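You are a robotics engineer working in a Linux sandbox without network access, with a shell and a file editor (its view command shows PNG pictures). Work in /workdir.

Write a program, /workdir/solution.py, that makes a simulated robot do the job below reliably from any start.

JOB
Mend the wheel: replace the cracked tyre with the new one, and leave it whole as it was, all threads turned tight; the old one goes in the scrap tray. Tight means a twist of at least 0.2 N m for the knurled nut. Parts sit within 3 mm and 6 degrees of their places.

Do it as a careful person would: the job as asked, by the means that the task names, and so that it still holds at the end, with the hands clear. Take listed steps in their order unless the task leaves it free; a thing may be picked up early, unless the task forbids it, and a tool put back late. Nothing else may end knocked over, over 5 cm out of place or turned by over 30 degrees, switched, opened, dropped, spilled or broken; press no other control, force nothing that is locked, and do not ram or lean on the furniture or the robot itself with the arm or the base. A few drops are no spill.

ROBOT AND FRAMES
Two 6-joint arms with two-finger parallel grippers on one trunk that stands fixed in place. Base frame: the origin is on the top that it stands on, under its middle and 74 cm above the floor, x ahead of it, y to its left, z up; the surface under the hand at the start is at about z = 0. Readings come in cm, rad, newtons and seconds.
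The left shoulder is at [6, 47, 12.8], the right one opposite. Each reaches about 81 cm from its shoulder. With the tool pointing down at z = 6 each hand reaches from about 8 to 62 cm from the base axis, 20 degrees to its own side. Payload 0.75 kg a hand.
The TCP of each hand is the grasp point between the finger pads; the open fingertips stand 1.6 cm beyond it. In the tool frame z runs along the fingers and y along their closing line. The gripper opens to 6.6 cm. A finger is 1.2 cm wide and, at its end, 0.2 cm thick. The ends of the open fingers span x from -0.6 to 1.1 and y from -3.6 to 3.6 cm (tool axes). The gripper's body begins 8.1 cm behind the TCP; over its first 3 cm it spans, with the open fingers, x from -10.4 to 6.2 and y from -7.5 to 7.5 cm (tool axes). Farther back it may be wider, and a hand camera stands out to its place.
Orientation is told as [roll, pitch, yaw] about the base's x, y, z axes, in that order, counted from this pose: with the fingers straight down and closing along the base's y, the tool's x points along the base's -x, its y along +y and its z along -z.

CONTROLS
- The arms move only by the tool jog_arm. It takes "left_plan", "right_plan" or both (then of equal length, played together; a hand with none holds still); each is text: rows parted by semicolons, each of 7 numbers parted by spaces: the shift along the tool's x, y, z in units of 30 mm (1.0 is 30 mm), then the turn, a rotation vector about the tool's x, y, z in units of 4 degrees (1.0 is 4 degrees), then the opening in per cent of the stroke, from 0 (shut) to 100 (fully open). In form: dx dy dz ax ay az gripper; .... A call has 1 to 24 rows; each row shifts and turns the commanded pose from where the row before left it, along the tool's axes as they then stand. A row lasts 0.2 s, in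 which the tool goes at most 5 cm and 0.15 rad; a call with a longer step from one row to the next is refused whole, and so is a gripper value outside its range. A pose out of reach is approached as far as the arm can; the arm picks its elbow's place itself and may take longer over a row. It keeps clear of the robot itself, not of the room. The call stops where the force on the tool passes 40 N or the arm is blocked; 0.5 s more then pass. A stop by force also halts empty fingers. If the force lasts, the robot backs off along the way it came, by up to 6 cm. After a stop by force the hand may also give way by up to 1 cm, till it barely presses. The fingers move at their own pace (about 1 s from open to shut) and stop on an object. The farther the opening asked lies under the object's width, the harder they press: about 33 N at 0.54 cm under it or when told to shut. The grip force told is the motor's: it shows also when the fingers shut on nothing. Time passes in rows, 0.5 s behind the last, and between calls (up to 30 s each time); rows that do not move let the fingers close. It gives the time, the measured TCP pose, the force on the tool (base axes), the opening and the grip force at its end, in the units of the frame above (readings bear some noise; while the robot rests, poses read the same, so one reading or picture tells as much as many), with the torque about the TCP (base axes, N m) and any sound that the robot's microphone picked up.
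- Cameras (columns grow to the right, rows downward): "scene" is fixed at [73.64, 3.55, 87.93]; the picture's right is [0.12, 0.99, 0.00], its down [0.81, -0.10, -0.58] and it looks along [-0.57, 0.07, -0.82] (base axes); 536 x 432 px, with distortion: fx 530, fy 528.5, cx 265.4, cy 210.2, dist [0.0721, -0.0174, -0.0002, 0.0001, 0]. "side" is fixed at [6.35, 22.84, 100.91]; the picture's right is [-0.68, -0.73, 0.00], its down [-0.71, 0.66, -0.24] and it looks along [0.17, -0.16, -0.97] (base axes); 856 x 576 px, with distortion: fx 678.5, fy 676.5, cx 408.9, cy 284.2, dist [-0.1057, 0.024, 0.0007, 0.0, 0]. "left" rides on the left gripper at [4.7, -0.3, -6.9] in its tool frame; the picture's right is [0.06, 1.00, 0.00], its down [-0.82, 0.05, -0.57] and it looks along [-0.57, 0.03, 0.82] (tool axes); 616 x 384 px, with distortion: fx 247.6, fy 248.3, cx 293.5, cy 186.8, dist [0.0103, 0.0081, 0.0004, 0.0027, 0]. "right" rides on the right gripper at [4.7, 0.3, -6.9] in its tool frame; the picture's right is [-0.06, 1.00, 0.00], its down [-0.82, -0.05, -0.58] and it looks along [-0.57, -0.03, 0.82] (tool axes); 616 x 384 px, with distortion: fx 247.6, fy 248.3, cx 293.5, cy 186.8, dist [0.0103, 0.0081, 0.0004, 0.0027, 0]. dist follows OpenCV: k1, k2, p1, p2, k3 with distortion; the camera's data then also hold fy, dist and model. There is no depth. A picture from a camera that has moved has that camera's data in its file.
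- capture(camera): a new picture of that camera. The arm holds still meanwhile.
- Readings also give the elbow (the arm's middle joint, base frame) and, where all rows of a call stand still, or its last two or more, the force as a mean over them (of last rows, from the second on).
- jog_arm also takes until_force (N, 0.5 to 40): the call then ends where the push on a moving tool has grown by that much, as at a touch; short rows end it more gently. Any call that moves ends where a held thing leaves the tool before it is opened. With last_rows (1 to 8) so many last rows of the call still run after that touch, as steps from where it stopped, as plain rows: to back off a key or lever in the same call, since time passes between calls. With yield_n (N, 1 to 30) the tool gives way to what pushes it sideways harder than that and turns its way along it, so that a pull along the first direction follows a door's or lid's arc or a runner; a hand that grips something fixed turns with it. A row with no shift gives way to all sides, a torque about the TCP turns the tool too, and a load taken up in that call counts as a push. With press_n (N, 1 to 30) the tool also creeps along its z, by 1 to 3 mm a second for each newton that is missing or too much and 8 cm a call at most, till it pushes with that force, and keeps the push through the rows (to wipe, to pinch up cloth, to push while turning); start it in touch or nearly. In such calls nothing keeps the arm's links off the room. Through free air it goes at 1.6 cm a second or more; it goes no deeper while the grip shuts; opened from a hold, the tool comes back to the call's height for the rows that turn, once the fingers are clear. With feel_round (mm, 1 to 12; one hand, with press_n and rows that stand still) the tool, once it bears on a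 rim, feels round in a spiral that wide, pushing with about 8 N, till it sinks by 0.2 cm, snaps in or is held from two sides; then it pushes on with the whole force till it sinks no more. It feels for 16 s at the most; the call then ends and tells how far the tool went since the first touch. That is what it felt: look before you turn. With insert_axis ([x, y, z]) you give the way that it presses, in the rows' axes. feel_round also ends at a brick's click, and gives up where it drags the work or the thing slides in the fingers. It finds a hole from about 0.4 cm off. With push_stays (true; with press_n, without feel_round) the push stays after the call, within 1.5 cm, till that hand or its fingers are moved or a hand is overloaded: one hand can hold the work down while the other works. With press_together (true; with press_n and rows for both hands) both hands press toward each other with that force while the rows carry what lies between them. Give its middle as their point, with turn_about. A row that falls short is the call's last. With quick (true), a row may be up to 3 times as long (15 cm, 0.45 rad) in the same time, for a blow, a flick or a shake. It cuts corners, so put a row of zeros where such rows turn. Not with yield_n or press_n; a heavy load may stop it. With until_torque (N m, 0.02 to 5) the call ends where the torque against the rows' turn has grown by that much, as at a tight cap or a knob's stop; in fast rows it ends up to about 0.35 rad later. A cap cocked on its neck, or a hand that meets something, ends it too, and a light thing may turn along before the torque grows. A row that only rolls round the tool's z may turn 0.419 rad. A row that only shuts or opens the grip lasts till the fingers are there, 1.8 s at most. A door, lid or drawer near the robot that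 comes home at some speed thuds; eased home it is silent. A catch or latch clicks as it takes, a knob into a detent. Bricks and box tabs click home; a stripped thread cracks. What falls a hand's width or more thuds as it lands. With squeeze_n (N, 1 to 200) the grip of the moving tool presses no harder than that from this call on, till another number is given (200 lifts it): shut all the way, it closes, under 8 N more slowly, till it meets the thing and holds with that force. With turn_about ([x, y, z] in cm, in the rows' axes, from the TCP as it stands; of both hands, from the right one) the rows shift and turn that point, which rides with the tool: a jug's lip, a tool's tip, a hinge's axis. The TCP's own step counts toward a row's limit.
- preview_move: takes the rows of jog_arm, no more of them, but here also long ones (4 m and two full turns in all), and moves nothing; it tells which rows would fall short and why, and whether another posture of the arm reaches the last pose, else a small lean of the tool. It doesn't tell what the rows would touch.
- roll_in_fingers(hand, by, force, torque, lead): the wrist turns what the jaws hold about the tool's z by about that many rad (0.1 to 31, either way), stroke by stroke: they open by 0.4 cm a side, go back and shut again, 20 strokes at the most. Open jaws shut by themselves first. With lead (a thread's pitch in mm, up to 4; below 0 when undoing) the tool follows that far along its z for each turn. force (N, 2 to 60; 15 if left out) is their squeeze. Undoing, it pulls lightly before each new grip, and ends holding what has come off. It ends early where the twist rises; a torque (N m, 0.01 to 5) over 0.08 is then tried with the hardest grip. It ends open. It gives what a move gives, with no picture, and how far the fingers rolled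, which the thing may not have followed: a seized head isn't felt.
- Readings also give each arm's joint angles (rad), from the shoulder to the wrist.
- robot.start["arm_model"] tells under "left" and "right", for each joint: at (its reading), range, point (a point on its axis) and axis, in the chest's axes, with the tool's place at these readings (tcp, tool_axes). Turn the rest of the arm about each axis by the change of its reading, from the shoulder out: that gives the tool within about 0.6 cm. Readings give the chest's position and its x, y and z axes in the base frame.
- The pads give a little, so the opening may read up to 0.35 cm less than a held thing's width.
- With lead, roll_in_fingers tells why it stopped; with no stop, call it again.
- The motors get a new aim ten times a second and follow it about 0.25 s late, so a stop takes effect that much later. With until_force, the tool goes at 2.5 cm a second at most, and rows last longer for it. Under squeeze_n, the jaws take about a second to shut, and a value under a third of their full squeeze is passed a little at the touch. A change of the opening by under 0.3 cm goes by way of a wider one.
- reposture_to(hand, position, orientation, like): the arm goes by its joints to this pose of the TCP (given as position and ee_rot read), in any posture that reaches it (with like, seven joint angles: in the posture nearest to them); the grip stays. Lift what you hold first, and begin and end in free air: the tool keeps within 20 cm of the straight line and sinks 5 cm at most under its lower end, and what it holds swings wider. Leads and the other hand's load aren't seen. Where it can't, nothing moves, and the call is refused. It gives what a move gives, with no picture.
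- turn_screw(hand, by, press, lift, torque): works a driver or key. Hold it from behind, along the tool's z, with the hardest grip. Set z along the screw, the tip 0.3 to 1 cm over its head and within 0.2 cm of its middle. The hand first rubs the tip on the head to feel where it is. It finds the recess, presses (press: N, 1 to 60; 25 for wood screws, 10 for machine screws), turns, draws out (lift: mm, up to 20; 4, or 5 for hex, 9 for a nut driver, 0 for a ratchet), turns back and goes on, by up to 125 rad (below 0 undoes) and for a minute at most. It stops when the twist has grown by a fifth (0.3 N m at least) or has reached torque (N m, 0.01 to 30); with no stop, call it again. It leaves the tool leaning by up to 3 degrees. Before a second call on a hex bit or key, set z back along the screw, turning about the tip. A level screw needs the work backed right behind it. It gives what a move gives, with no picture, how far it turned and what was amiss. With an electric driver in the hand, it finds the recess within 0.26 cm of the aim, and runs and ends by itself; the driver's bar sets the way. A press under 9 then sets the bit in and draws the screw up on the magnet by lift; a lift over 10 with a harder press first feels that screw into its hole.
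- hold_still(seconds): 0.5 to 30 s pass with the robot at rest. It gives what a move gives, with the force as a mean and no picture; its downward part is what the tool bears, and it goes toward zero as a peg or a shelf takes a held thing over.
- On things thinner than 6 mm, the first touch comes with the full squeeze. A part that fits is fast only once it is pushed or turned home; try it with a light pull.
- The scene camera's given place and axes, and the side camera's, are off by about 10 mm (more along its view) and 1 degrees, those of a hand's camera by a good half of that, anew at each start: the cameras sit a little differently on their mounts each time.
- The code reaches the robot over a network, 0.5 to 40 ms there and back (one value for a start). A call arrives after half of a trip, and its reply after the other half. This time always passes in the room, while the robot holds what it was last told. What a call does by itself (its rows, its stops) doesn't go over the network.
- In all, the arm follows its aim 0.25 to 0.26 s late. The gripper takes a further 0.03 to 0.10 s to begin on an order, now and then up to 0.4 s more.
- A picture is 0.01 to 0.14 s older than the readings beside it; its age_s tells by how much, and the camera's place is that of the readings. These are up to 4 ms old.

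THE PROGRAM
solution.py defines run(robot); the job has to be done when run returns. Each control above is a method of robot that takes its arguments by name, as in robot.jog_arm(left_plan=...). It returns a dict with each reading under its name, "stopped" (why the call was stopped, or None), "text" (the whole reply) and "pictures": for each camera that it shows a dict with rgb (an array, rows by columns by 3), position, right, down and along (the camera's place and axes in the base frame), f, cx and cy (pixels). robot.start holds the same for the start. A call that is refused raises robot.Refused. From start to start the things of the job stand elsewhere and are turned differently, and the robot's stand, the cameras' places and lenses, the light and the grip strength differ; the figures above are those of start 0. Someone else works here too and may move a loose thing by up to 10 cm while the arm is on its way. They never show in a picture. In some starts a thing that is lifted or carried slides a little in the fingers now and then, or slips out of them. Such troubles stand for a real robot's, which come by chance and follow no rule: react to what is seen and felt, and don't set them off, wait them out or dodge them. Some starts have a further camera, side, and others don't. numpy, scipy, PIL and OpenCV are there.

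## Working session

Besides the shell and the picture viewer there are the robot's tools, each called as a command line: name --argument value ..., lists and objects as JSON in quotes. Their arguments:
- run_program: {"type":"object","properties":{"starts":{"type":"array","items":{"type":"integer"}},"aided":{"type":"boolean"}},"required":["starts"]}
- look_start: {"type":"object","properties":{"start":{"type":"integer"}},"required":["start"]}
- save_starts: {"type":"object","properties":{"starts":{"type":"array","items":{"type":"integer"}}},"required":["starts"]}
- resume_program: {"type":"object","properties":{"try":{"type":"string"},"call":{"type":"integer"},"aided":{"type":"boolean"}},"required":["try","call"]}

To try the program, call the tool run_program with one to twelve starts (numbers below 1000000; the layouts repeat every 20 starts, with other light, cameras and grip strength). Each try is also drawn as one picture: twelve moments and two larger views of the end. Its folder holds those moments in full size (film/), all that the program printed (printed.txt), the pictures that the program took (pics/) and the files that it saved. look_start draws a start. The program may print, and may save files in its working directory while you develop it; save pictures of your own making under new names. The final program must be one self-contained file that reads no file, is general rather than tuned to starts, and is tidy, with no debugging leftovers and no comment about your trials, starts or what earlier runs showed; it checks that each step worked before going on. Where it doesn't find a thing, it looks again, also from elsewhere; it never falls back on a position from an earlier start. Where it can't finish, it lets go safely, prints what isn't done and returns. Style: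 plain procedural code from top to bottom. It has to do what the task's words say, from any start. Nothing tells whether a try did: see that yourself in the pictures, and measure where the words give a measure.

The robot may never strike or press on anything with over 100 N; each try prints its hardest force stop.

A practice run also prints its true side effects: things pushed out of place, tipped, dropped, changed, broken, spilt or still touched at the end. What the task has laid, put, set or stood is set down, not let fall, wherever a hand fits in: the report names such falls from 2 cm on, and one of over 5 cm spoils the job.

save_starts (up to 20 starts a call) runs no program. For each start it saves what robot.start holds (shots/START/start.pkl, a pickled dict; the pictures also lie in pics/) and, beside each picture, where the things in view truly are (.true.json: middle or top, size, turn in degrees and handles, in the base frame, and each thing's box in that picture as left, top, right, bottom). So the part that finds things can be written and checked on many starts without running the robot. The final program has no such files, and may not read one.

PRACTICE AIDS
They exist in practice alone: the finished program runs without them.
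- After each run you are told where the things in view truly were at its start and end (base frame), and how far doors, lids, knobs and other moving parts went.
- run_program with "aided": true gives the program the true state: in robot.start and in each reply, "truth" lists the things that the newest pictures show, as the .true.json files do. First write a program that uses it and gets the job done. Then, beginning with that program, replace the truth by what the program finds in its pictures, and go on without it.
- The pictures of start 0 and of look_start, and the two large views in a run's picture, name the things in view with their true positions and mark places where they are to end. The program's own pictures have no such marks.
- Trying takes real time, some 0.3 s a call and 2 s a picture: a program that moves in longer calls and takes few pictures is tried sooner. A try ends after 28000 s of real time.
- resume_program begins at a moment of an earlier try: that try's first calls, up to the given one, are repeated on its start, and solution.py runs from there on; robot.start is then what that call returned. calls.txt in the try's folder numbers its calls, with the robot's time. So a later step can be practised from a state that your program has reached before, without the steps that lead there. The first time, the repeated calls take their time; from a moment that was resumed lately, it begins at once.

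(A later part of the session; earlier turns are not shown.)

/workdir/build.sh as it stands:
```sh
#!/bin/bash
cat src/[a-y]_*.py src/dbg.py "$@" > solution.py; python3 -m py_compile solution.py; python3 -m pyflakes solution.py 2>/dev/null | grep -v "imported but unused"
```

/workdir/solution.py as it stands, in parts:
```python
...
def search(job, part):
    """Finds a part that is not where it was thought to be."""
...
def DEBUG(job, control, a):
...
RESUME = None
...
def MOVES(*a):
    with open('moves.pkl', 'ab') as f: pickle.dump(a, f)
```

run_program --starts '[40,41,42,43,44,45,46,47,48,49,50,51]' --aided true

```text
start 40: the program ran to its end; ended at 935 s after 610 calls; force stops 0; side effects: none; picture: runs/036_start40/film.png
truly, at the start (base frame, cm): new tyre middle [27.8, -15.2, 1.5], turned -81.0 degrees; clamp plate middle [31.5, 5.5, 9.9], turned -90.0 degrees; knurled nut middle [35.5, 5.5, 10.7], turned -90.0 degrees; knurled nut middle [29.5, 9.0, 10.7], turned -90.0 degrees; knurled nut middle [29.5, 2.0, 10.7], turned -90.0 degrees; cracked tyre middle [31.5, 5.5, 7.3], turned -90.0 degrees; scrap top [34.0, 33.5, 0.4], turned -90.0 degrees; scrap tray middle [34.0, 33.5, 1.5], turned -90.0 degrees; leaflet middle [56.7, 11.2, 13.3], turned -90.0 degrees
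truly, at the end (base frame, cm): new tyre middle [31.4, 5.6, 7.3], turned -65.0 degrees; clamp plate middle [31.4, 5.5, 9.9], turned -90.0 degrees; knurled nut middle [35.5, 5.5, 10.7], turned 52.0 degrees; knurled nut middle [29.5, 9.0, 10.7], turned 50.0 degrees; knurled nut middle [29.5, 2.0, 10.7], turned 82.0 degrees; cracked tyre middle [34.6, 33.0, 1.9], turned -18.0 degrees; scrap top [34.2, 33.3, 0.4], turned -90.0 degrees; scrap tray middle [34.2, 33.3, 1.5], turned -90.0 degrees; leaflet middle [56.7, 11.2, 13.3], turned -90.0 degrees; induction plate middle [26.5, -80.0, 14.3], turned -90.0 degrees
The wheel is mended.

start 41: the program ran to its end; ended at 943 s after 607 calls; force stops 0; side effects: none; picture: runs/036_start41/film.png
truly, at the start (base frame, cm): new tyre middle [20.4, -26.5, 1.5], turned 7.0 degrees; clamp plate middle [31.5, -4.5, 9.9], turned -90.0 degrees; knurled nut middle [35.5, -4.5, 10.7], turned -90.0 degrees; knurled nut middle [29.5, -1.0, 10.7], turned -90.0 degrees; knurled nut middle [29.5, -8.0, 10.7], turned -90.0 degrees; cracked tyre middle [31.5, -4.5, 7.3], turned -90.0 degrees; scrap top [34.0, 23.5, 0.4], turned -90.0 degrees; scrap tray middle [34.0, 23.5, 1.5], turned -90.0 degrees; leaflet middle [57.3, -2.2, 13.3], turned -83.0 degrees
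truly, at the end (base frame, cm): new tyre middle [31.6, -4.4, 7.3], turned -22.0 degrees; clamp plate middle [31.6, -4.4, 9.9], turned -90.0 degrees; knurled nut middle [35.5, -4.5, 10.7], turned 53.0 degrees; knurled nut middle [29.5, -1.0, 10.7], turned 19.0 degrees; knurled nut middle [29.5, -8.0, 10.7], turned 65.0 degrees; cracked tyre middle [34.3, 23.1, 1.9], turned -107.0 degrees; scrap top [34.0, 23.5, 0.4], turned -90.0 degrees; scrap tray middle [34.0, 23.5, 1.5], turned -90.0 degrees
The wheel is mended.

start 42: the program ran to its end; ended at 990 s after 641 calls; force stops 0; side effects: none; picture: runs/036_start42/film.png
truly, at the start (base frame, cm): new tyre middle [13.5, -21.6, 1.5], turned -149.0 degrees; clamp plate middle [21.5, 0.5, 9.9], turned -90.0 degrees; knurled nut middle [25.5, 0.5, 10.7], turned -90.0 degrees; knurled nut middle [19.5, 4.0, 10.7], turned -90.0 degrees; knurled nut middle [19.5, -3.0, 10.7], turned -90.0 degrees; cracked tyre middle [21.5, 0.5, 7.3], turned -90.0 degrees; scrap top [24.0, 28.5, 0.4], turned -90.0 degrees; leaflet middle [51.9, -5.9, 13.3], turned -74.0 degrees; scrap tray middle [24.0, 28.5, 1.5], turned -90.0 degrees
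truly, at the end (base frame, cm): new tyre middle [21.4, 0.6, 7.3], turned -179.0 degrees; clamp plate middle [21.4, 0.5, 9.9], turned -90.0 degrees; knurled nut middle [25.5, 0.5, 10.7], turned 44.0 degrees; knurled nut middle [19.5, 4.0, 10.7], turned 66.0 degrees; knurled nut middle [19.5, -3.0, 10.7], turned 62.0 degrees; cracked tyre middle [23.9, 28.3, 1.9], turned -106.0 degrees; scrap top [24.1, 28.5, 0.4], turned -90.0 degrees; scrap tray middle [24.1, 28.5, 1.5], turned -90.0 degrees; leaflet middle [51.9, -5.9, 13.3], turned -74.0 degrees
The wheel is mended.

start 43: the program ran to its end; ended at 880 s after 554 calls; force stops 0; side effects: none; picture: runs/036_start43/film.png
truly, at the start (base frame, cm): new tyre middle [11.9, -26.0, 1.5], turned -158.0 degrees; clamp plate middle [26.5, 5.5, 9.9], turned -90.0 degrees; knurled nut middle [30.5, 5.5, 10.7], turned -90.0 degrees; knurled nut middle [24.5, 9.0, 10.7], turned -90.0 degrees; knurled nut middle [24.5, 2.0, 10.7], turned -90.0 degrees; cracked tyre middle [26.5, 5.5, 7.3], turned -90.0 degrees; scrap top [29.0, 33.5, 0.4], turned -90.0 degrees; leaflet middle [53.0, -4.0, 13.3], turned -89.0 degrees; scrap tray middle [29.0, 33.5, 1.5], turned -90.0 degrees
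truly, at the end (base frame, cm): new tyre middle [26.5, 5.5, 7.3], turned 144.0 degrees; clamp plate middle [26.6, 5.4, 9.9], turned -90.0 degrees; knurled nut middle [30.5, 5.5, 10.7], turned 64.0 degrees; knurled nut middle [24.5, 9.0, 10.7], turned 46.0 degrees; knurled nut middle [24.5, 2.0, 10.7], turned 61.0 degrees; cracked tyre middle [29.3, 33.8, 1.9], turned -44.0 degrees; scrap top [29.1, 33.5, 0.4], turned -90.0 degrees; scrap tray middle [29.1, 33.5, 1.5], turned -90.0 degrees; leaflet middle [53.0, -4.0, 13.3], turned -89.0 degrees
The wheel is mended.

start 44: the program ran to its end; ended at 947 s after 620 calls; force stops 0; side effects: none; picture: runs/036_start44/film.png
truly, at the start (base frame, cm): new tyre middle [29.4, -26.2, 1.5], turned -115.0 degrees; clamp plate middle [26.5, -4.5, 9.9], turned -90.0 degrees; knurled nut middle [30.5, -4.5, 10.7], turned -90.0 degrees; knurled nut middle [24.5, -1.0, 10.7], turned -90.0 degrees; knurled nut middle [24.5, -8.0, 10.7], turned -90.0 degrees; cracked tyre middle [26.5, -4.5, 7.3], turned -90.0 degrees; scrap top [29.0, 23.5, 0.4], turned -90.0 degrees; scrap tray middle [29.0, 23.5, 1.5], turned -90.0 degrees; leaflet middle [56.3, 1.5, 13.3], turned -105.0 degrees
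truly, at the end (base frame, cm): new tyre middle [26.6, -4.5, 7.3], turned -82.0 degrees; clamp plate middle [26.6, -4.5, 9.9], turned -90.0 degrees; knurled nut middle [30.5, -4.5, 10.7], turned 76.0 degrees; knurled nut middle [24.5, -1.0, 10.7], turned 52.0 degrees; knurled nut middle [24.5, -8.0, 10.7], turned 58.0 degrees; cracked tyre middle [29.0, 23.5, 1.9], turned -107.0 degrees; scrap top [29.0, 23.5, 0.4], turned -90.0 degrees; scrap tray middle [29.0, 23.5, 1.5], turned -90.0 degrees
The wheel is mended.

start 45: the program ran to its end; ended at 905 s after 562 calls; force stops 0; side effects: none; picture: runs/036_start45/film.png
truly, at the start (base frame, cm): new tyre middle [14.5, -28.4, 1.5], turned 23.0 degrees; clamp plate middle [16.5, -4.5, 9.9], turned -90.0 degrees; knurled nut middle [20.5, -4.5, 10.7], turned -90.0 degrees; knurled nut middle [14.5, -1.0, 10.7], turned -90.0 degrees; knurled nut middle [14.5, -8.0, 10.7], turned -90.0 degrees; cracked tyre middle [16.5, -4.5, 7.3], turned -90.0 degrees; scrap top [19.0, 23.5, 0.4], turned -90.0 degrees; leaflet middle [44.1, 0.0, 13.3], turned -83.0 degrees; scrap tray middle [19.0, 23.5, 1.5], turned -90.0 degrees
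truly, at the end (base frame, cm): new tyre middle [16.4, -4.4, 7.3], turned -52.0 degrees; clamp plate middle [16.5, -4.4, 9.9], turned -90.0 degrees; knurled nut middle [20.5, -4.5, 10.7], turned 55.0 degrees; knurled nut middle [14.5, -1.0, 10.7], turned 60.0 degrees; knurled nut middle [14.5, -8.0, 10.7], turned 70.0 degrees; cracked tyre middle [18.9, 23.5, 1.9], turned 165.0 degrees; scrap top [19.0, 23.5, 0.4], turned -90.0 degrees; scrap tray middle [19.0, 23.5, 1.5], turned -90.0 degrees; leaflet middle [44.1, 0.0, 13.3], turned -83.0 degrees
The wheel is mended.

start 46: the program ran to its end; ended at 940 s after 600 calls; force stops 0; side effects: none; picture: runs/036_start46/film.png
truly, at the start (base frame, cm): new tyre middle [25.6, -27.2, 1.5], turned -141.0 degrees; clamp plate middle [26.5, -4.5, 9.9], turned -90.0 degrees; knurled nut middle [30.5, -4.5, 10.7], turned -90.0 degrees; knurled nut middle [24.5, -1.0, 10.7], turned -90.0 degrees; knurled nut middle [24.5, -8.0, 10.7], turned -90.0 degrees; cracked tyre middle [26.5, -4.5, 7.3], turned -90.0 degrees; scrap top [29.0, 23.5, 0.4], turned -90.0 degrees; scrap tray middle [29.0, 23.5, 1.5], turned -90.0 degrees; leaflet middle [56.0, -10.0, 13.3], turned -87.0 degrees
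truly, at the end (base frame, cm): new tyre middle [26.6, -4.5, 7.3], turned -113.0 degrees; clamp plate middle [26.5, -4.5, 9.9], turned -90.0 degrees; knurled nut middle [30.5, -4.5, 10.7], turned 72.0 degrees; knurled nut middle [24.5, -1.0, 10.7], turned 50.0 degrees; knurled nut middle [24.5, -8.0, 10.7], turned 80.0 degrees; cracked tyre middle [29.0, 23.3, 1.9], turned -104.0 degrees; scrap top [29.1, 23.5, 0.4], turned -90.0 degrees; scrap tray middle [29.1, 23.5, 1.5], turned -90.0 degrees; leaflet middle [56.0, -10.0, 13.3], turned -87.0 degrees
The wheel is mended.

start 47: the program ran to its end; ended at 872 s after 555 calls; force stops 0; side effects: none; picture: runs/036_start47/film.png
truly, at the start (base frame, cm): new tyre middle [23.5, -26.5, 1.5], turned 144.0 degrees; clamp plate middle [26.5, 5.5, 9.9], turned -90.0 degrees; knurled nut middle [30.5, 5.5, 10.7], turned -90.0 degrees; knurled nut middle [24.5, 9.0, 10.7], turned -90.0 degrees; knurled nut middle [24.5, 2.0, 10.7], turned -90.0 degrees; cracked tyre middle [26.5, 5.5, 7.3], turned -90.0 degrees; scrap top [29.0, 33.5, 0.4], turned -90.0 degrees; leaflet middle [53.3, 6.0, 13.3], turned -86.0 degrees; scrap tray middle [29.0, 33.5, 1.5], turned -90.0 degrees
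truly, at the end (base frame, cm): new tyre middle [26.5, 5.4, 7.3], turned 144.0 degrees; clamp plate middle [26.5, 5.4, 9.9], turned -90.0 degrees; knurled nut middle [30.5, 5.5, 10.7], turned -62.0 degrees; knurled nut middle [24.5, 9.0, 10.7], turned 69.0 degrees; knurled nut middle [24.5, 2.0, 10.7], turned 64.0 degrees; cracked tyre middle [29.6, 33.1, 1.9], turned -46.0 degrees; scrap top [29.2, 33.3, 0.4], turned -90.0 degrees; scrap tray middle [29.2, 33.3, 1.5], turned -90.0 degrees; leaflet middle [53.3, 6.0, 13.3], turned -86.0 degrees; induction plate middle [21.5, -80.0, 14.3], turned -90.0 degrees
The wheel is mended.

start 48: the program ran to its end; ended at 903 s after 572 calls; force stops 0; side effects: none; picture: runs/036_start48/film.png
truly, at the start (base frame, cm): new tyre middle [25.5, -26.5, 1.5], turned -33.0 degrees; clamp plate middle [26.5, -4.5, 9.9], turned -90.0 degrees; knurled nut middle [30.5, -4.5, 10.7], turned -90.0 degrees; knurled nut middle [24.5, -1.0, 10.7], turned -90.0 degrees; knurled nut middle [24.5, -8.0, 10.7], turned -90.0 degrees; cracked tyre middle [26.5, -4.5, 7.3], turned -90.0 degrees; scrap top [29.0, 23.5, 0.4], turned -90.0 degrees; scrap tray middle [29.0, 23.5, 1.5], turned -90.0 degrees; leaflet middle [55.6, 5.0, 13.3], turned -90.0 degrees
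truly, at the end (base frame, cm): new tyre middle [26.5, -4.6, 7.3], turned -2.0 degrees; clamp plate middle [26.5, -4.5, 9.9], turned -90.0 degrees; knurled nut middle [30.5, -4.5, 10.7], turned 49.0 degrees; knurled nut middle [24.5, -1.0, 10.7], turned 84.0 degrees; knurled nut middle [24.5, -8.0, 10.7], turned 46.0 degrees; cracked tyre middle [29.0, 23.4, 1.9], turned -93.0 degrees; scrap top [29.0, 23.5, 0.4], turned -90.0 degrees; scrap tray middle [29.0, 23.5, 1.5], turned -90.0 degrees; leaflet middle [55.6, 5.0, 13.3], turned -90.0 degrees
The wheel is mended.

start 49: the program ran to its end; ended at 1029 s after 678 calls; force stops 0; side effects: none; picture: runs/036_start49/film.png
truly, at the start (base frame, cm): new tyre middle [28.9, -23.2, 1.5], turned 142.0 degrees; clamp plate middle [26.5, 0.5, 9.9], turned -90.0 degrees; knurled nut middle [30.5, 0.5, 10.7], turned -90.0 degrees; knurled nut middle [24.5, 4.0, 10.7], turned -90.0 degrees; knurled nut middle [24.5, -3.0, 10.7], turned -90.0 degrees; cracked tyre middle [26.5, 0.5, 7.3], turned -90.0 degrees; scrap top [29.0, 28.5, 0.4], turned -90.0 degrees; scrap tray middle [29.0, 28.5, 1.5], turned -90.0 degrees; leaflet middle [55.6, 3.1, 13.3], turned -100.0 degrees
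truly, at the end (base frame, cm): new tyre middle [26.5, 0.5, 7.3], turned 172.0 degrees; clamp plate middle [26.6, 0.6, 9.9], turned -90.0 degrees; knurled nut middle [30.5, 0.5, 10.7], turned 52.0 degrees; knurled nut middle [24.5, 4.0, 10.7], turned 55.0 degrees; knurled nut middle [24.5, -3.0, 10.7], turned 55.0 degrees; cracked tyre middle [29.4, 28.2, 1.9], turned -47.0 degrees; scrap top [29.1, 28.4, 0.4], turned -90.0 degrees; scrap tray middle [29.1, 28.4, 1.5], turned -90.0 degrees; leaflet middle [55.6, 3.1, 13.3], turned -100.0 degrees
The wheel is mended.

start 50: the program ran to its end; ended at 903 s after 570 calls; force stops 0; side effects: none; picture: runs/036_start50/film.png
truly, at the start (base frame, cm): new tyre middle [18.0, -26.2, 1.5], turned -57.0 degrees; clamp plate middle [21.5, -4.5, 9.9], turned -90.0 degrees; knurled nut middle [25.5, -4.5, 10.7], turned -90.0 degrees; knurled nut middle [19.5, -1.0, 10.7], turned -90.0 degrees; knurled nut middle [19.5, -8.0, 10.7], turned -90.0 degrees; cracked tyre middle [21.5, -4.5, 7.3], turned -90.0 degrees; scrap top [24.0, 23.5, 0.4], turned -90.0 degrees; leaflet middle [49.3, -9.3, 13.3], turned -89.0 degrees; scrap tray middle [24.0, 23.5, 1.5], turned -90.0 degrees
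truly, at the end (base frame, cm): new tyre middle [21.4, -4.6, 7.3], turned -177.0 degrees; clamp plate middle [21.5, -4.4, 9.9], turned -91.0 degrees; knurled nut middle [25.5, -4.5, 10.7], turned 38.0 degrees; knurled nut middle [19.5, -1.0, 10.7], turned 69.0 degrees; knurled nut middle [19.5, -8.0, 10.7], turned 110.0 degrees; cracked tyre middle [23.9, 23.3, 1.9], turned -105.0 degrees; scrap top [24.0, 23.5, 0.4], turned -90.0 degrees; scrap tray middle [24.0, 23.5, 1.5], turned -90.0 degrees; leaflet middle [49.3, -9.3, 13.3], turned -89.0 degrees
The wheel is mended.

start 51: the program ran to its end; ended at 890 s after 547 calls; force stops 0; side effects: none; picture: runs/036_start51/film.png
truly, at the start (base frame, cm): new tyre middle [14.1, -28.4, 1.5], turned -77.0 degrees; clamp plate middle [16.5, -4.5, 9.9], turned -90.0 degrees; knurled nut middle [20.5, -4.5, 10.7], turned -90.0 degrees; knurled nut middle [14.5, -1.0, 10.7], turned -90.0 degrees; knurled nut middle [14.5, -8.0, 10.7], turned -90.0 degrees; cracked tyre middle [16.5, -4.5, 7.3], turned -90.0 degrees; scrap top [19.0, 23.5, 0.4], turned -90.0 degrees; leaflet middle [42.3, 0.5, 13.3], turned -95.0 degrees; scrap tray middle [19.0, 23.5, 1.5], turned -90.0 degrees
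truly, at the end (base frame, cm): new tyre middle [16.5, -4.4, 7.3], turned -150.0 degrees; clamp plate middle [16.6, -4.4, 9.9], turned -90.0 degrees; knurled nut middle [20.5, -4.5, 10.7], turned 84.0 degrees; knurled nut middle [14.5, -1.0, 10.7], turned 56.0 degrees; knurled nut middle [14.5, -8.0, 10.7], turned 57.0 degrees; cracked tyre middle [19.2, 23.1, 1.9], turned -109.0 degrees; scrap top [19.2, 23.3, 0.4], turned -90.0 degrees; scrap tray middle [19.2, 23.3, 1.5], turned -90.0 degrees; leaflet middle [42.3, 0.5, 13.3], turned -95.0 degrees
The wheel is mended.
```

```bash
cd /workdir && cat ev.sh sh.sh && ./ev.sh 036 170 | head -120
```

```text
#!/bin/bash
# events of a run
for d in runs/$1_*; do echo "== ${d#runs/} $(grep OVER $d/dbg.txt | awk '{printf "%s%s ", substr($3,1,1), $2}')"; grep -E "TESTDROP|ASTRAY|SEARCH|STUCK|Traceback|Error|thud|a crack|cracks|blocked|passed|NOTE" $d/dbg.txt | sed -E "s/the commanded pose.*//; s/\[\('.*//" | cut -c1-${2:-200}; done
#!/bin/bash
sed -E "s/ t=[0-9.]+ (jog_|hold)//; s/\{'until_force': ([0-9]+)\}/uf\1/; s/stopped in row ([0-9]+) \([a-z]+ hand\): (.{28}).*/STOP\1 \2/; s/ T \[[^]]*, ([-0-9.]+)\]/ Tz \1/; s/  +/ /g; s/\[ /[/g; s/ \]/]/g" | grep -v picture | cut -c1-${1:-150}
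== 036_start40 n-0.05 p-0.02 n0.13 n0.06 n0.64 n0.08 
   ASTRAY new tyre 
   SEARCH new tyre 
== 036_start41 n-0.07 p-0.01 n0.12 n0.14 n0.15 
== 036_start42 n-0.03 p0.44 p0.01 n0.19 n0.09 n0.62 n0.12 
   NOTE look again new tyre
   NOTE look again new tyre
   NOTE binds 0.15
   NOTE binds 0.15
== 036_start43 n0.09 p0.01 n0.14 n0.12 n0.14 
   NOTE binds -0.19
== 036_start44 n-0.05 p-0.02 n0.73 n0.18 n0.16 n0.08 
== 036_start45 n-0.03 p0.02 n0.10 n0.16 n0.00 
== 036_start46 n-0.13 p-0.04 n0.04 n0.06 n0.04 
   ASTRAY new tyre 
   SEARCH new tyre 
== 036_start47 n0.03 p0.02 n0.13 n0.07 n0.08 
== 036_start48 n-0.00 p-0.03 n0.10 n0.73 n0.21 n0.11 
== 036_start49 n0.00 p0.37 p0.24 n0.11 n0.13 n0.62 n0.01 
#115 t=235.8 jog_ r [ 15.86 -18.1    6.35] yaw 75.2 lean [-0.1  1.3] F [-1.  -0.3  0. ] T [0.06, 0.01, -0.02] gap 0.02 25.8  heard: thud | stopped in row 6 (right hand): 
   ASTRAY nut 
   SEARCH nut 
== 036_start50 n-0.25 p-0.02 n0.05 n0.09 n-0.05 
== 036_start51 n-0.02 p-0.05 n0.07 n0.06 n0.65 n0.11 
```

```bash
cd /workdir && cp -r src src_036 && cat > src/A_head.txt <<'EOF'
"""Mends the wheel: nuts and plate off, cracked tyre into the tray, new tyre on, plate on, nuts on and tight.

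The arms are soft and their readings are off, so each hand first measures itself against the wheel, and every
part is placed by fitting its outline to the hand camera's pictures. A part that goes astray is sought and taken again.
"""
EOF
cat > final.py <<'EOF'
"""Builds the hand-in file from src/, without the lines that only serve debugging."""
import glob, re, sys
lines = [l for f in sorted(glob.glob('src/[a-y]_*.py')) for l in open(f).read().split('\n')[:-1]]
out, under = [], None
for l in lines:
    indent = len(l) - len(l.lstrip())
    if l.rstrip().endswith('#D') or l.lstrip().startswith('DEBUG('):
        under = indent if l.lstrip().startswith('if ') and l.split('#D')[0].rstrip().endswith(':') else None
        continue
    if under is not None and indent == under + 1:
        l = l[1:]
    else:
        under = None
    out.append(l)
text = open('src/A_head.txt').read() + '\n'.join(out) + '\n'
assert not re.search(r'\b(say|DEBUG|checkpoint|MOVES|RESUME|true_things|truth)\b', text)
open(sys.argv[1] if len(sys.argv) > 1 else 'solution.py', 'w').write(text)
EOF
python3 final.py && python3 -m py_compile solution.py && python3 -m pyflakes solution.py; wc -l solution.py; awk 'length > 120' solution.py; tail -45 solution.py; which pycodestyle flake8
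```

```text
1696 solution.py
# ---------------------------------------------------------------- the parts, each in its own axes from the middle of its foot
    for arm, place, count in stops + sorted(others, key=lambda stop: norm(stop[1] - place) + 30 * (stop[0] is not first)):
    mount_part(job, job.new_tyre, put_tyre_on)


def fit_plate(job):
    mount_part(job, job.plate, put_plate_on)


def fit_nuts(job):
    for nut in sorted(job.nuts, key=lambda nut: nut.arm is not job.plate.arm):
        mount_part(job, nut, screw_nut_on)


def stand_down(job):
    """Sets down what is still held, opens the fingers and takes the hand away."""
    for part in job.parts:
        with suppress(Stuck, Astray, job.robot.Refused):
            if part.held is not None:
                park(job, part)
        with suppress(Stuck, Astray, job.robot.Refused):
            if part.held is not None:
                bear_down(job, part, at_height(held_pose(part), 0), 7)
        part.held = None
    if job.working is not None:
        with suppress(Stuck, job.robot.Refused):
            open_fingers(job, job.working, max(job.working.opening, job.working.gap + 1.6))
            rest(job, job.working)


STEPS = [("find the parts", survey), ("take the nuts off", take_nuts_off), ("take the plate off", take_plate_off),
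         ("scrap the cracked tyre", scrap_old_tyre), ("fit the new tyre", fit_new_tyre),
         ("fit the plate", fit_plate), ("fit and tighten the nuts", fit_nuts)]


def run(robot):
    arms = {name: make_arm(robot.start, name) for name in ("left", "right")}
    job = SimpleNamespace(robot=robot, arms=arms, working=None, parts=[])
    for done, (name, step) in enumerate(STEPS):
        try:
            step(job)
        except (Stuck, robot.Refused) as trouble:
            stand_down(job)
            print(f"Stopped: {trouble}. Not done: {', '.join(name for name, _ in STEPS[done:])}.")
            return
    stand_down(job)
    print("The wheel is mended.")
python3.13: No module named pyflakes
which: no pycodestyle in (/usr/local/sbin:/usr/local/bin:/usr/sbin:/usr/bin:/sbin:/bin)
which: no flake8 in (/usr/local/sbin:/usr/local/bin:/usr/sbin:/usr/bin:/sbin:/bin)
```

run_program --starts '[52,53,54,55,56,57,58,59,60,61]'

```text
start 52: the program ran to its end; ended at 878 s after 528 calls; force stops 0; side effects: none; picture: runs/037_start52/film.png
truly, at the start (base frame, cm): new tyre middle [15.1, -24.8, 1.5], turned 131.0 degrees; clamp plate middle [26.5, -4.5, 9.9], turned -90.0 degrees; knurled nut middle [30.5, -4.5, 10.7], turned -90.0 degrees; knurled nut middle [24.5, -1.0, 10.7], turned -90.0 degrees; knurled nut middle [24.5, -8.0, 10.7], turned -90.0 degrees; cracked tyre middle [26.5, -4.5, 7.3], turned -90.0 degrees; scrap top [29.0, 23.5, 0.4], turned -90.0 degrees; leaflet middle [52.1, -0.6, 13.3], turned -96.0 degrees; scrap tray middle [29.0, 23.5, 1.5], turned -90.0 degrees
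truly, at the end (base frame, cm): new tyre middle [26.5, -4.4, 7.3], turned 159.0 degrees; clamp plate middle [26.6, -4.6, 9.9], turned -91.0 degrees; knurled nut middle [30.5, -4.5, 10.7], turned 50.0 degrees; knurled nut middle [24.5, -1.0, 10.7], turned 80.0 degrees; knurled nut middle [24.5, -8.0, 10.7], turned 51.0 degrees; cracked tyre middle [29.0, 23.1, 1.9], turned -104.0 degrees; scrap top [29.0, 23.5, 0.4], turned -90.0 degrees; scrap tray middle [29.0, 23.5, 1.5], turned -90.0 degrees; leaflet middle [52.1, -0.6, 13.3], turned -96.0 degrees
The wheel is mended.

start 53: the program ran to its end; ended at 927 s after 584 calls; force stops 0; side effects: none; picture: runs/037_start53/film.png
truly, at the start (base frame, cm): new tyre middle [22.1, -28.6, 1.5], turned 105.0 degrees; clamp plate middle [31.5, 5.5, 9.9], turned -90.0 degrees; knurled nut middle [35.5, 5.5, 10.7], turned -90.0 degrees; knurled nut middle [29.5, 9.0, 10.7], turned -90.0 degrees; knurled nut middle [29.5, 2.0, 10.7], turned -90.0 degrees; cracked tyre middle [31.5, 5.5, 7.3], turned -90.0 degrees; scrap top [34.0, 33.5, 0.4], turned -90.0 degrees; scrap tray middle [34.0, 33.5, 1.5], turned -90.0 degrees; leaflet middle [61.3, -1.7, 13.3], turned -95.0 degrees
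truly, at the end (base frame, cm): new tyre middle [31.4, 5.6, 7.3], turned 75.0 degrees; clamp plate middle [31.5, 5.4, 9.9], turned -90.0 degrees; knurled nut middle [35.5, 5.5, 10.7], turned 72.0 degrees; knurled nut middle [29.5, 9.0, 10.7], turned 80.0 degrees; knurled nut middle [29.5, 2.0, 10.7], turned 39.0 degrees; cracked tyre middle [34.1, 33.4, 1.9], turned -108.0 degrees; scrap top [34.0, 33.5, 0.4], turned -90.0 degrees; scrap tray middle [34.0, 33.5, 1.5], turned -90.0 degrees; induction plate middle [26.5, -80.0, 14.3], turned -90.0 degrees
The wheel is mended.

start 54: the program ran to its end; ended at 893 s after 544 calls; force stops 0; side effects: none; picture: runs/037_start54/film.png
truly, at the start (base frame, cm): new tyre middle [27.5, -32.4, 1.5], turned 41.0 degrees; clamp plate middle [31.5, -4.5, 9.9], turned -90.0 degrees; knurled nut middle [35.5, -4.5, 10.7], turned -90.0 degrees; knurled nut middle [29.5, -1.0, 10.7], turned -90.0 degrees; knurled nut middle [29.5, -8.0, 10.7], turned -90.0 degrees; cracked tyre middle [31.5, -4.5, 7.3], turned -90.0 degrees; scrap top [34.0, 23.5, 0.4], turned -90.0 degrees; scrap tray middle [34.0, 23.5, 1.5], turned -90.0 degrees; leaflet middle [58.3, -13.6, 13.3], turned -101.0 degrees
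truly, at the end (base frame, cm): new tyre middle [31.5, -4.6, 7.3], turned 56.0 degrees; clamp plate middle [31.6, -4.5, 9.9], turned -90.0 degrees; knurled nut middle [35.5, -4.5, 10.7], turned 55.0 degrees; knurled nut middle [29.5, -1.0, 10.7], turned 49.0 degrees; knurled nut middle [29.5, -8.0, 10.7], turned 63.0 degrees; cracked tyre middle [34.2, 23.1, 1.9], turned -106.0 degrees; scrap top [34.1, 23.4, 0.4], turned -90.0 degrees; scrap tray middle [34.1, 23.4, 1.5], turned -90.0 degrees; leaflet middle [58.3, -13.6, 13.3], turned -101.0 degrees
The wheel is mended.

start 55: the program ran to its end; ended at 859 s after 514 calls; force stops 0; side effects: none; picture: runs/037_start55/film.png
truly, at the start (base frame, cm): new tyre middle [14.8, -31.1, 1.5], turned -162.0 degrees; clamp plate middle [21.5, -4.5, 9.9], turned -90.0 degrees; knurled nut middle [25.5, -4.5, 10.7], turned -90.0 degrees; knurled nut middle [19.5, -1.0, 10.7], turned -90.0 degrees; knurled nut middle [19.5, -8.0, 10.7], turned -90.0 degrees; cracked tyre middle [21.5, -4.5, 7.3], turned -90.0 degrees; scrap top [24.0, 23.5, 0.4], turned -90.0 degrees; leaflet middle [45.0, -11.6, 13.3], turned -85.0 degrees; scrap tray middle [24.0, 23.5, 1.5], turned -90.0 degrees
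truly, at the end (base frame, cm): new tyre middle [21.4, -4.5, 7.3], turned -64.0 degrees; clamp plate middle [21.5, -4.4, 9.9], turned -90.0 degrees; knurled nut middle [25.5, -4.5, 10.7], turned 67.0 degrees; knurled nut middle [19.5, -1.0, 10.7], turned 71.0 degrees; knurled nut middle [19.5, -8.0, 10.7], turned 119.0 degrees; cracked tyre middle [24.4, 23.0, 1.9], turned -107.0 degrees; scrap top [24.3, 23.3, 0.4], turned -90.0 degrees; scrap tray middle [24.3, 23.3, 1.5], turned -90.0 degrees; leaflet middle [45.0, -11.6, 13.3], turned -85.0 degrees
The wheel is mended.

start 56: the program ran to its end; ended at 894 s after 540 calls; force stops 0; side effects: none; picture: runs/037_start56/film.png
truly, at the start (base frame, cm): new tyre middle [10.8, -16.6, 1.5], turned 90.0 degrees; clamp plate middle [21.5, 0.5, 9.9], turned -90.0 degrees; knurled nut middle [25.5, 0.5, 10.7], turned -90.0 degrees; knurled nut middle [19.5, 4.0, 10.7], turned -90.0 degrees; knurled nut middle [19.5, -3.0, 10.7], turned -90.0 degrees; cracked tyre middle [21.5, 0.5, 7.3], turned -90.0 degrees; scrap top [24.0, 28.5, 0.4], turned -90.0 degrees; scrap tray middle [24.0, 28.5, 1.5], turned -90.0 degrees; leaflet middle [48.8, -8.5, 13.3], turned -102.0 degrees
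truly, at the end (base frame, cm): new tyre middle [21.6, 0.6, 7.3], turned 14.0 degrees; clamp plate middle [21.5, 0.4, 9.9], turned -90.0 degrees; knurled nut middle [25.5, 0.5, 10.7], turned 74.0 degrees; knurled nut middle [19.5, 4.0, 10.7], turned 71.0 degrees; knurled nut middle [19.5, -3.0, 10.7], turned 30.0 degrees; cracked tyre middle [24.2, 28.7, 1.9], turned -44.0 degrees; scrap top [24.0, 28.5, 0.4], turned -90.0 degrees; scrap tray middle [24.0, 28.5, 1.5], turned -90.0 degrees; leaflet middle [48.8, -8.5, 13.3], turned -102.0 degrees
The wheel is mended.

start 57: the program ran to its end; ended at 881 s after 524 calls; force stops 0; side effects: none; picture: runs/037_start57/film.png
truly, at the start (base frame, cm): new tyre middle [26.7, -24.8, 1.5], turned -143.0 degrees; clamp plate middle [26.5, 5.5, 9.9], turned -90.0 degrees; knurled nut middle [30.5, 5.5, 10.7], turned -90.0 degrees; knurled nut middle [24.5, 9.0, 10.7], turned -90.0 degrees; knurled nut middle [24.5, 2.0, 10.7], turned -90.0 degrees; cracked tyre middle [26.5, 5.5, 7.3], turned -90.0 degrees; scrap top [29.0, 33.5, 0.4], turned -90.0 degrees; leaflet middle [54.4, -7.1, 13.3], turned -103.0 degrees; scrap tray middle [29.0, 33.5, 1.5], turned -90.0 degrees
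truly, at the end (base frame, cm): new tyre middle [26.5, 5.5, 7.3], turned -124.0 degrees; clamp plate middle [26.5, 5.4, 9.9], turned -90.0 degrees; knurled nut middle [30.5, 5.5, 10.7], turned 83.0 degrees; knurled nut middle [24.5, 9.0, 10.7], turned 32.0 degrees; knurled nut middle [24.5, 2.0, 10.7], turned 66.0 degrees; cracked tyre middle [29.2, 33.7, 1.9], turned -44.0 degrees; scrap top [29.0, 33.5, 0.4], turned -90.0 degrees; scrap tray middle [29.0, 33.5, 1.5], turned -90.0 degrees; leaflet middle [54.4, -7.1, 13.3], turned -103.0 degrees
The wheel is mended.

start 58: the program ran to its end; ended at 956 s after 597 calls; force stops 0; side effects: none; picture: runs/037_start58/film.png
truly, at the start (base frame, cm): new tyre middle [23.1, -27.5, 1.5], turned -74.0 degrees; clamp plate middle [31.5, 0.5, 9.9], turned -90.0 degrees; knurled nut middle [35.5, 0.5, 10.7], turned -90.0 degrees; knurled nut middle [29.5, 4.0, 10.7], turned -90.0 degrees; knurled nut middle [29.5, -3.0, 10.7], turned -90.0 degrees; cracked tyre middle [31.5, 0.5, 7.3], turned -90.0 degrees; scrap top [34.0, 28.5, 0.4], turned -90.0 degrees; scrap tray middle [34.0, 28.5, 1.5], turned -90.0 degrees; leaflet middle [60.7, -7.6, 13.3], turned -99.0 degrees
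truly, at the end (base frame, cm): new tyre middle [31.5, 0.4, 7.3], turned -89.0 degrees; clamp plate middle [31.4, 0.4, 9.9], turned -90.0 degrees; knurled nut middle [35.5, 0.5, 10.7], turned 10.0 degrees; knurled nut middle [29.5, 4.0, 10.7], turned 29.0 degrees; knurled nut middle [29.5, -3.0, 10.7], turned 69.0 degrees; cracked tyre middle [34.2, 28.4, 1.9], turned -44.0 degrees; scrap top [34.1, 28.4, 0.4], turned -90.0 degrees; scrap tray middle [34.1, 28.4, 1.5], turned -90.0 degrees; leaflet middle [60.7, -7.6, 13.3], turned -99.0 degrees
The wheel is mended.

start 59: the program ran to its end; ended at 1039 s after 673 calls; force stops 0; side effects: none; picture: runs/037_start59/film.png
truly, at the start (base frame, cm): new tyre middle [31.6, -29.5, 1.5], turned -57.0 degrees; clamp plate middle [31.5, 0.5, 9.9], turned -90.0 degrees; knurled nut middle [35.5, 0.5, 10.7], turned -90.0 degrees; knurled nut middle [29.5, 4.0, 10.7], turned -90.0 degrees; knurled nut middle [29.5, -3.0, 10.7], turned -90.0 degrees; cracked tyre middle [31.5, 0.5, 7.3], turned -90.0 degrees; scrap top [34.0, 28.5, 0.4], turned -90.0 degrees; scrap tray middle [34.0, 28.5, 1.5], turned -90.0 degrees; leaflet middle [59.8, 8.9, 13.3], turned -76.0 degrees
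truly, at the end (base frame, cm): new tyre middle [31.4, 0.6, 7.3], turned -71.0 degrees; clamp plate middle [31.6, 0.5, 9.9], turned -90.0 degrees; knurled nut middle [35.5, 0.5, 10.7], turned 85.0 degrees; knurled nut middle [29.5, 4.0, 10.7], turned 17.0 degrees; knurled nut middle [29.5, -3.0, 10.7], turned 70.0 degrees; cracked tyre middle [32.7, 26.0, 1.9], turned -47.0 degrees; scrap top [32.7, 26.1, 0.4], turned -92.0 degrees; scrap tray middle [32.7, 26.1, 1.5], turned -92.0 degrees; leaflet middle [59.8, 8.9, 13.3], turned -76.0 degrees
The wheel is mended.

start 60: the program ran to its end; ended at 948 s after 587 calls; force stops 0; side effects: none; picture: runs/037_start60/film.png
truly, at the start (base frame, cm): new tyre middle [27.8, -15.2, 1.5], turned -81.0 degrees; clamp plate middle [31.5, 5.5, 9.9], turned -90.0 degrees; knurled nut middle [35.5, 5.5, 10.7], turned -90.0 degrees; knurled nut middle [29.5, 9.0, 10.7], turned -90.0 degrees; knurled nut middle [29.5, 2.0, 10.7], turned -90.0 degrees; cracked tyre middle [31.5, 5.5, 7.3], turned -90.0 degrees; scrap top [34.0, 33.5, 0.4], turned -90.0 degrees; scrap tray middle [34.0, 33.5, 1.5], turned -90.0 degrees; leaflet middle [56.7, 11.2, 13.3], turned -90.0 degrees
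truly, at the end (base frame, cm): new tyre middle [31.4, 5.6, 7.3], turned -108.0 degrees; clamp plate middle [31.6, 5.4, 9.9], turned -90.0 degrees; knurled nut middle [35.5, 5.5, 10.7], turned 63.0 degrees; knurled nut middle [29.5, 9.0, 10.7], turned 72.0 degrees; knurled nut middle [29.5, 2.0, 10.7], turned 65.0 degrees; cracked tyre middle [33.9, 33.5, 1.9], turned -91.0 degrees; scrap top [34.1, 33.5, 0.4], turned -90.0 degrees; scrap tray middle [34.1, 33.5, 1.5], turned -90.0 degrees; leaflet middle [56.7, 11.2, 13.3], turned -90.0 degrees; induction plate middle [26.5, -80.0, 14.3], turned -90.0 degrees
The wheel is mended.

start 61: the program ran to its end; ended at 913 s after 565 calls; force stops 0; side effects: none; picture: runs/037_start61/film.png
truly, at the start (base frame, cm): new tyre middle [20.4, -26.5, 1.5], turned 7.0 degrees; clamp plate middle [31.5, -4.5, 9.9], turned -90.0 degrees; knurled nut middle [35.5, -4.5, 10.7], turned -90.0 degrees; knurled nut middle [29.5, -1.0, 10.7], turned -90.0 degrees; knurled nut middle [29.5, -8.0, 10.7], turned -90.0 degrees; cracked tyre middle [31.5, -4.5, 7.3], turned -90.0 degrees; scrap top [34.0, 23.5, 0.4], turned -90.0 degrees; scrap tray middle [34.0, 23.5, 1.5], turned -90.0 degrees; leaflet middle [57.3, -2.2, 13.3], turned -83.0 degrees
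truly, at the end (base frame, cm): new tyre middle [31.4, -4.4, 7.3], turned -70.0 degrees; clamp plate middle [31.6, -4.4, 9.9], turned -90.0 degrees; knurled nut middle [35.5, -4.5, 10.7], turned 17.0 degrees; knurled nut middle [29.5, -1.0, 10.7], turned 63.0 degrees; knurled nut middle [29.5, -8.0, 10.7], turned -18.0 degrees; cracked tyre middle [34.1, 23.6, 1.9], turned -109.0 degrees; scrap top [34.0, 23.5, 0.4], turned -90.0 degrees; scrap tray middle [34.0, 23.5, 1.5], turned -90.0 degrees
The wheel is mended.
```

```bash
cd /workdir && cp solution.py final_037.py && ls runs/037_start59 runs/037_start59/film && grep -n -i -E "thud|stopp|click|crack" runs/037_start59/calls.txt | cut -c1-200 | head -20; sed -n 1,5p runs/037_start59/calls.txt | cut -c1-200
```

```text
runs/037_start59:
calls.txt
film
film.png
pics
printed.txt
solution.py

runs/037_start59/film:
00_0s.png
01_31s.png
02_72s.png
03_115s.png
04_161s.png
05_230s.png
06_359s.png
07_499s.png
08_649s.png
09_760s.png
10_893s.png
11_1039s.png
1 2.8 s jog_arm
2 5.1 s jog_arm
3 5.1 s capture
4 6.3 s jog_arm
5 7.7 s jog_arm
```

View /workdir/runs/037_start59/film.png

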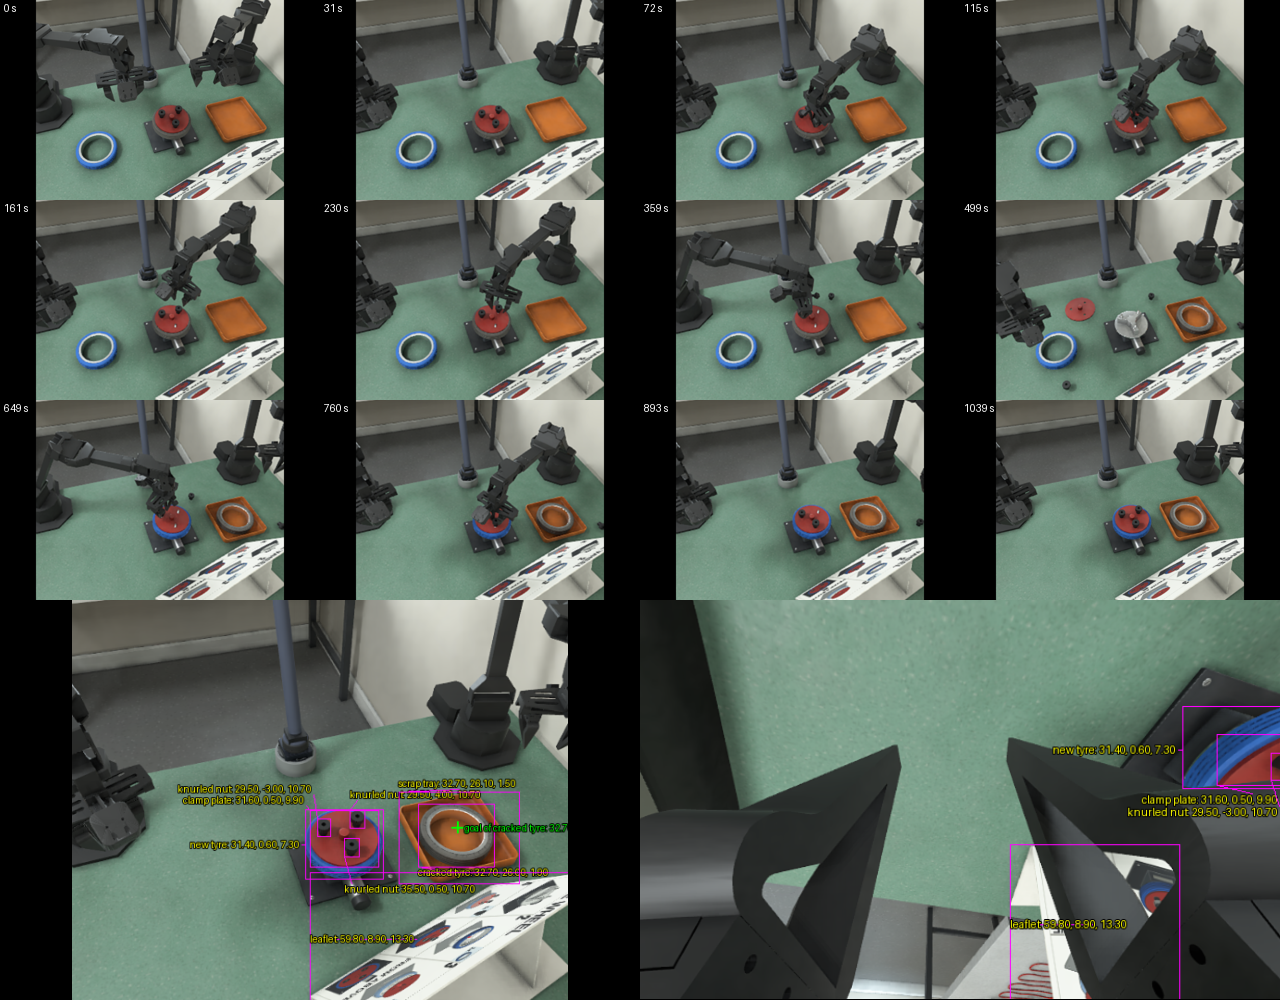

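```bash
cd /workdir && python3 - <<'EOF'
import cv2, glob, numpy as np
for f in sorted(glob.glob('runs/037_start59/film/*.png')):
    im = cv2.imread(f).astype('f4'); b,g,r = cv2.split(np.log(im+8)); u,v=r-g,b-g
    m = ((u>0.25)&(v<=-0.55*u)).astype('u1'); m=cv2.morphologyEx(m,cv2.MORPH_OPEN,np.ones((3,3)))
    n,l,s,c = cv2.connectedComponentsWithStats(m); k=1+np.argmax(s[1:,4]); print(f[-14:], im.shape, s[k])
EOF
ls runs/037_start59/pics | wc -l; ls runs/037_start59/pics | head -5; grep -c . runs/037_start59/calls.txt; grep capture runs/037_start59/calls.txt | awk '{printf "%s:%s ", $1,$2}'
```

```text
film/00_0s.png (400, 640, 3) [ 411  193  122   92 7239]
ilm/01_31s.png (400, 640, 3) [ 411  193  122   92 7232]
ilm/02_72s.png (400, 640, 3) [ 411  193  122   92 7226]
lm/03_115s.png (400, 640, 3) [ 411  193  122   92 7230]
lm/04_161s.png (400, 640, 3) [ 411  193  122   92 7224]
lm/05_230s.png (400, 640, 3) [ 411  193  122   92 7219]
lm/06_359s.png (400, 640, 3) [ 411  193  122   92 7227]
lm/07_499s.png (400, 640, 3) [ 411  193  122   92 3549]
lm/08_649s.png (400, 640, 3) [ 411  193  122   92 3548]
lm/09_760s.png (400, 640, 3) [ 411  193  122   92 3542]
lm/10_893s.png (400, 640, 3) [ 399  192  119   90 3508]
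m/11_1039s.png (400, 640, 3) [ 399  192  119   90 3500]
212
000_left.json
000_left.png
000_right.json
000_right.png
000_scene.json
673
3:5.1 6:7.7 8:8.6 10:9.8 12:13.0 14:14.6 18:20.2 20:21.4 22:22.3 24:25.3 26:27.1 30:35.5 57:113.5 59:115.2 67:127.3 69:129.3 72:132.3 75:136.2 81:141.8 85:146.8 94:156.4 98:161.8 131:245.4 133:247.7 141:260.3 143:262.2 146:265.2 148:267.9 152:271.6 160:282.1 162:285.0 165:289.1 167:291.8 170:294.5 175:301.6 183:310.1 188:318.6 213:392.6 215:394.4 219:400.4 228:410.1 232:416.5 235:420.0 237:422.4 241:428.2 250:437.8 254:444.5 264:459.1 269:466.0 274:473.0 275:473.0 292:491.1 295:494.2 299:499.4 302:502.4 305:505.7 307:508.0 310:511.1 313:514.9 317:518.4 321:525.0 345:550.8 348:553.5 351:557.5 354:560.5 356:563.3 358:564.5 362:570.7 395:607.0 398:609.5 401:613.8 405:617.9 408:621.5 412:624.7 415:629.8 417:631.0 430:644.7 468:724.5 472:732.7 475:735.7 478:739.4 480:740.5 484:746.4 486:747.5 503:766.0 546:852.4 549:857.5 553:862.6 556:866.2 560:869.6 564:877.4 573:887.0 576:892.7 579:895.3 581:896.9 584:899.8 587:903.7 591:907.1 594:913.0 596:914.1 621:941.2 670:1033.6 
```

```bash
cd /workdir && ls runs/037_start59/pics/*.png | tail -26 | xargs -n1 basename | tr '\n' ' '; python3 - <<'EOF'
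import cv2, glob, numpy as np
fs = sorted(glob.glob('runs/037_start59/pics/*.png'))[-24:-4]
ims=[]
for f in fs:
    im=cv2.resize(cv2.imread(f),(385,240)); cv2.putText(im,f.split('/')[-1][:-4],(5,20),0,0.6,(0,255,255),2); ims.append(im)
cv2.imwrite('v/m.png', np.vstack([np.hstack(ims[i:i+4]) for i in range(0,20,4)]))
EOF
```

```text
477_right.png 518_right.png 522_left.png 525_left.png 528_left.png 530_left.png 534_left.png 536_left.png 554_left.png 599_left.png 602_left.png 606_left.png 609_left.png 613_left.png 617_left.png 626_left.png 630_left.png 633_left.png 635_left.png 638_left.png 641_left.png 645_left.png 648_left.png 650_left.png 676_left.png 726_left.png 
```

View /workdir/v/m.png

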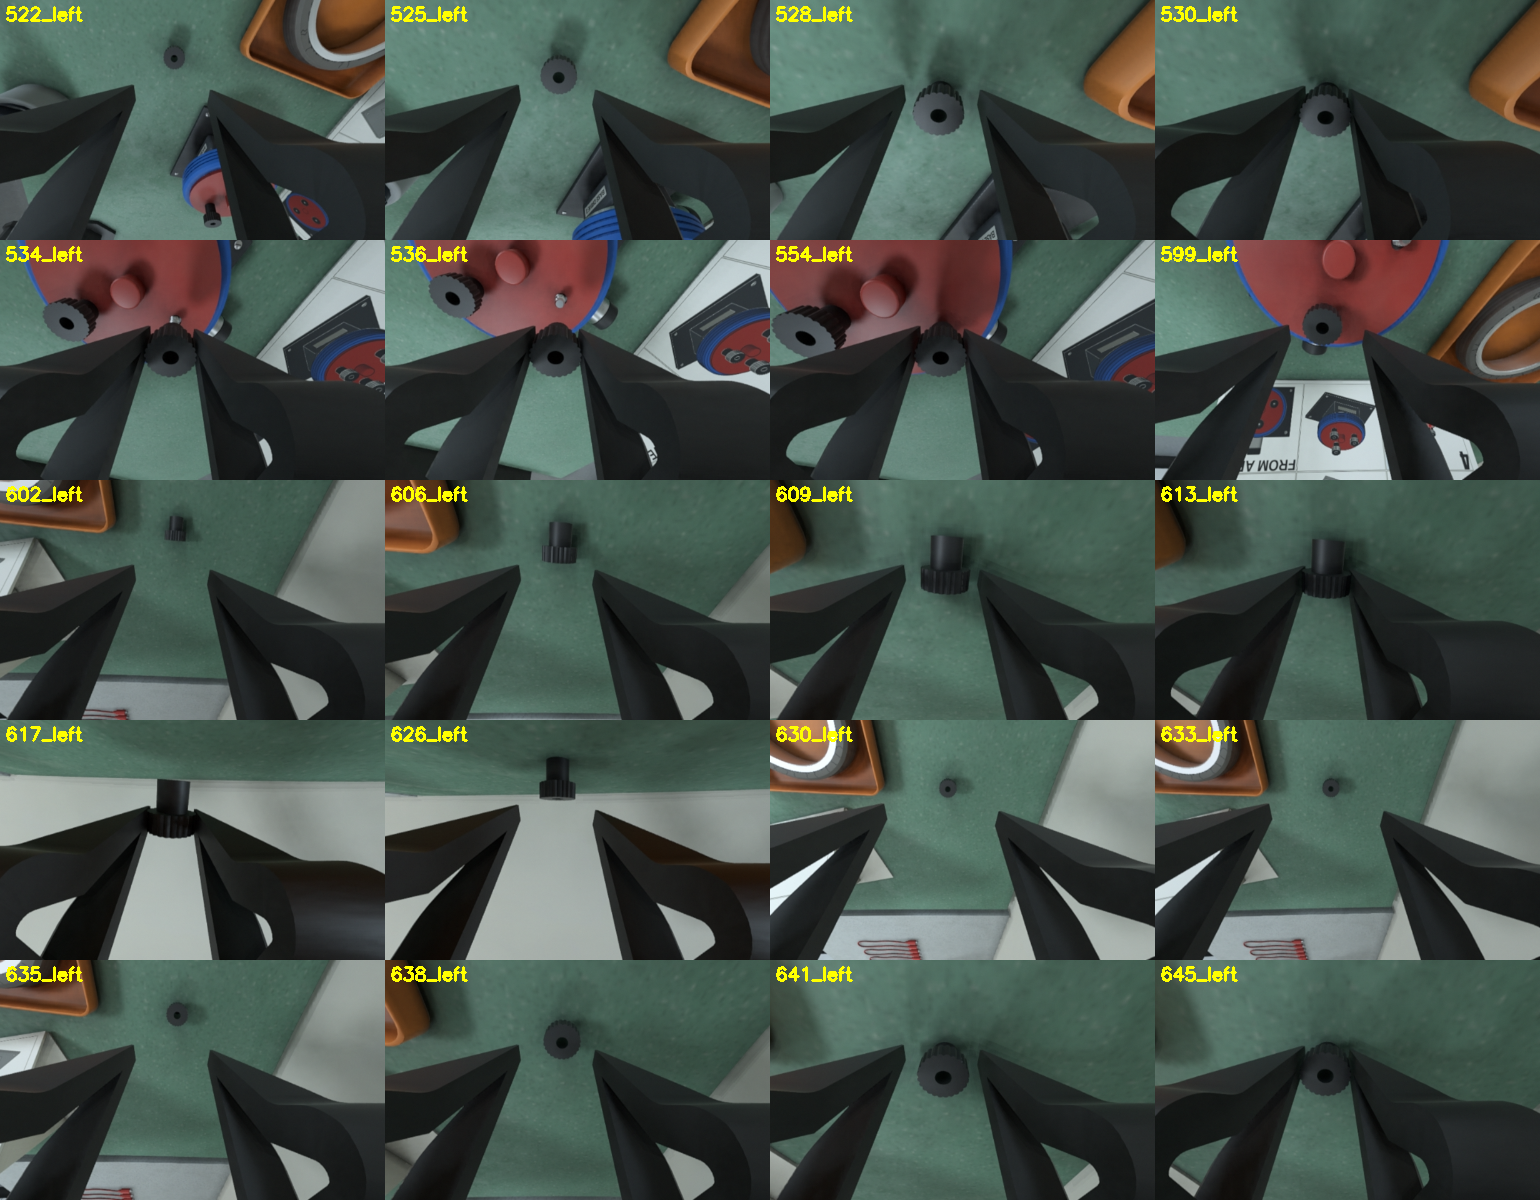

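```bash
cd /workdir && ./build.sh
```

```text
(no output)
```

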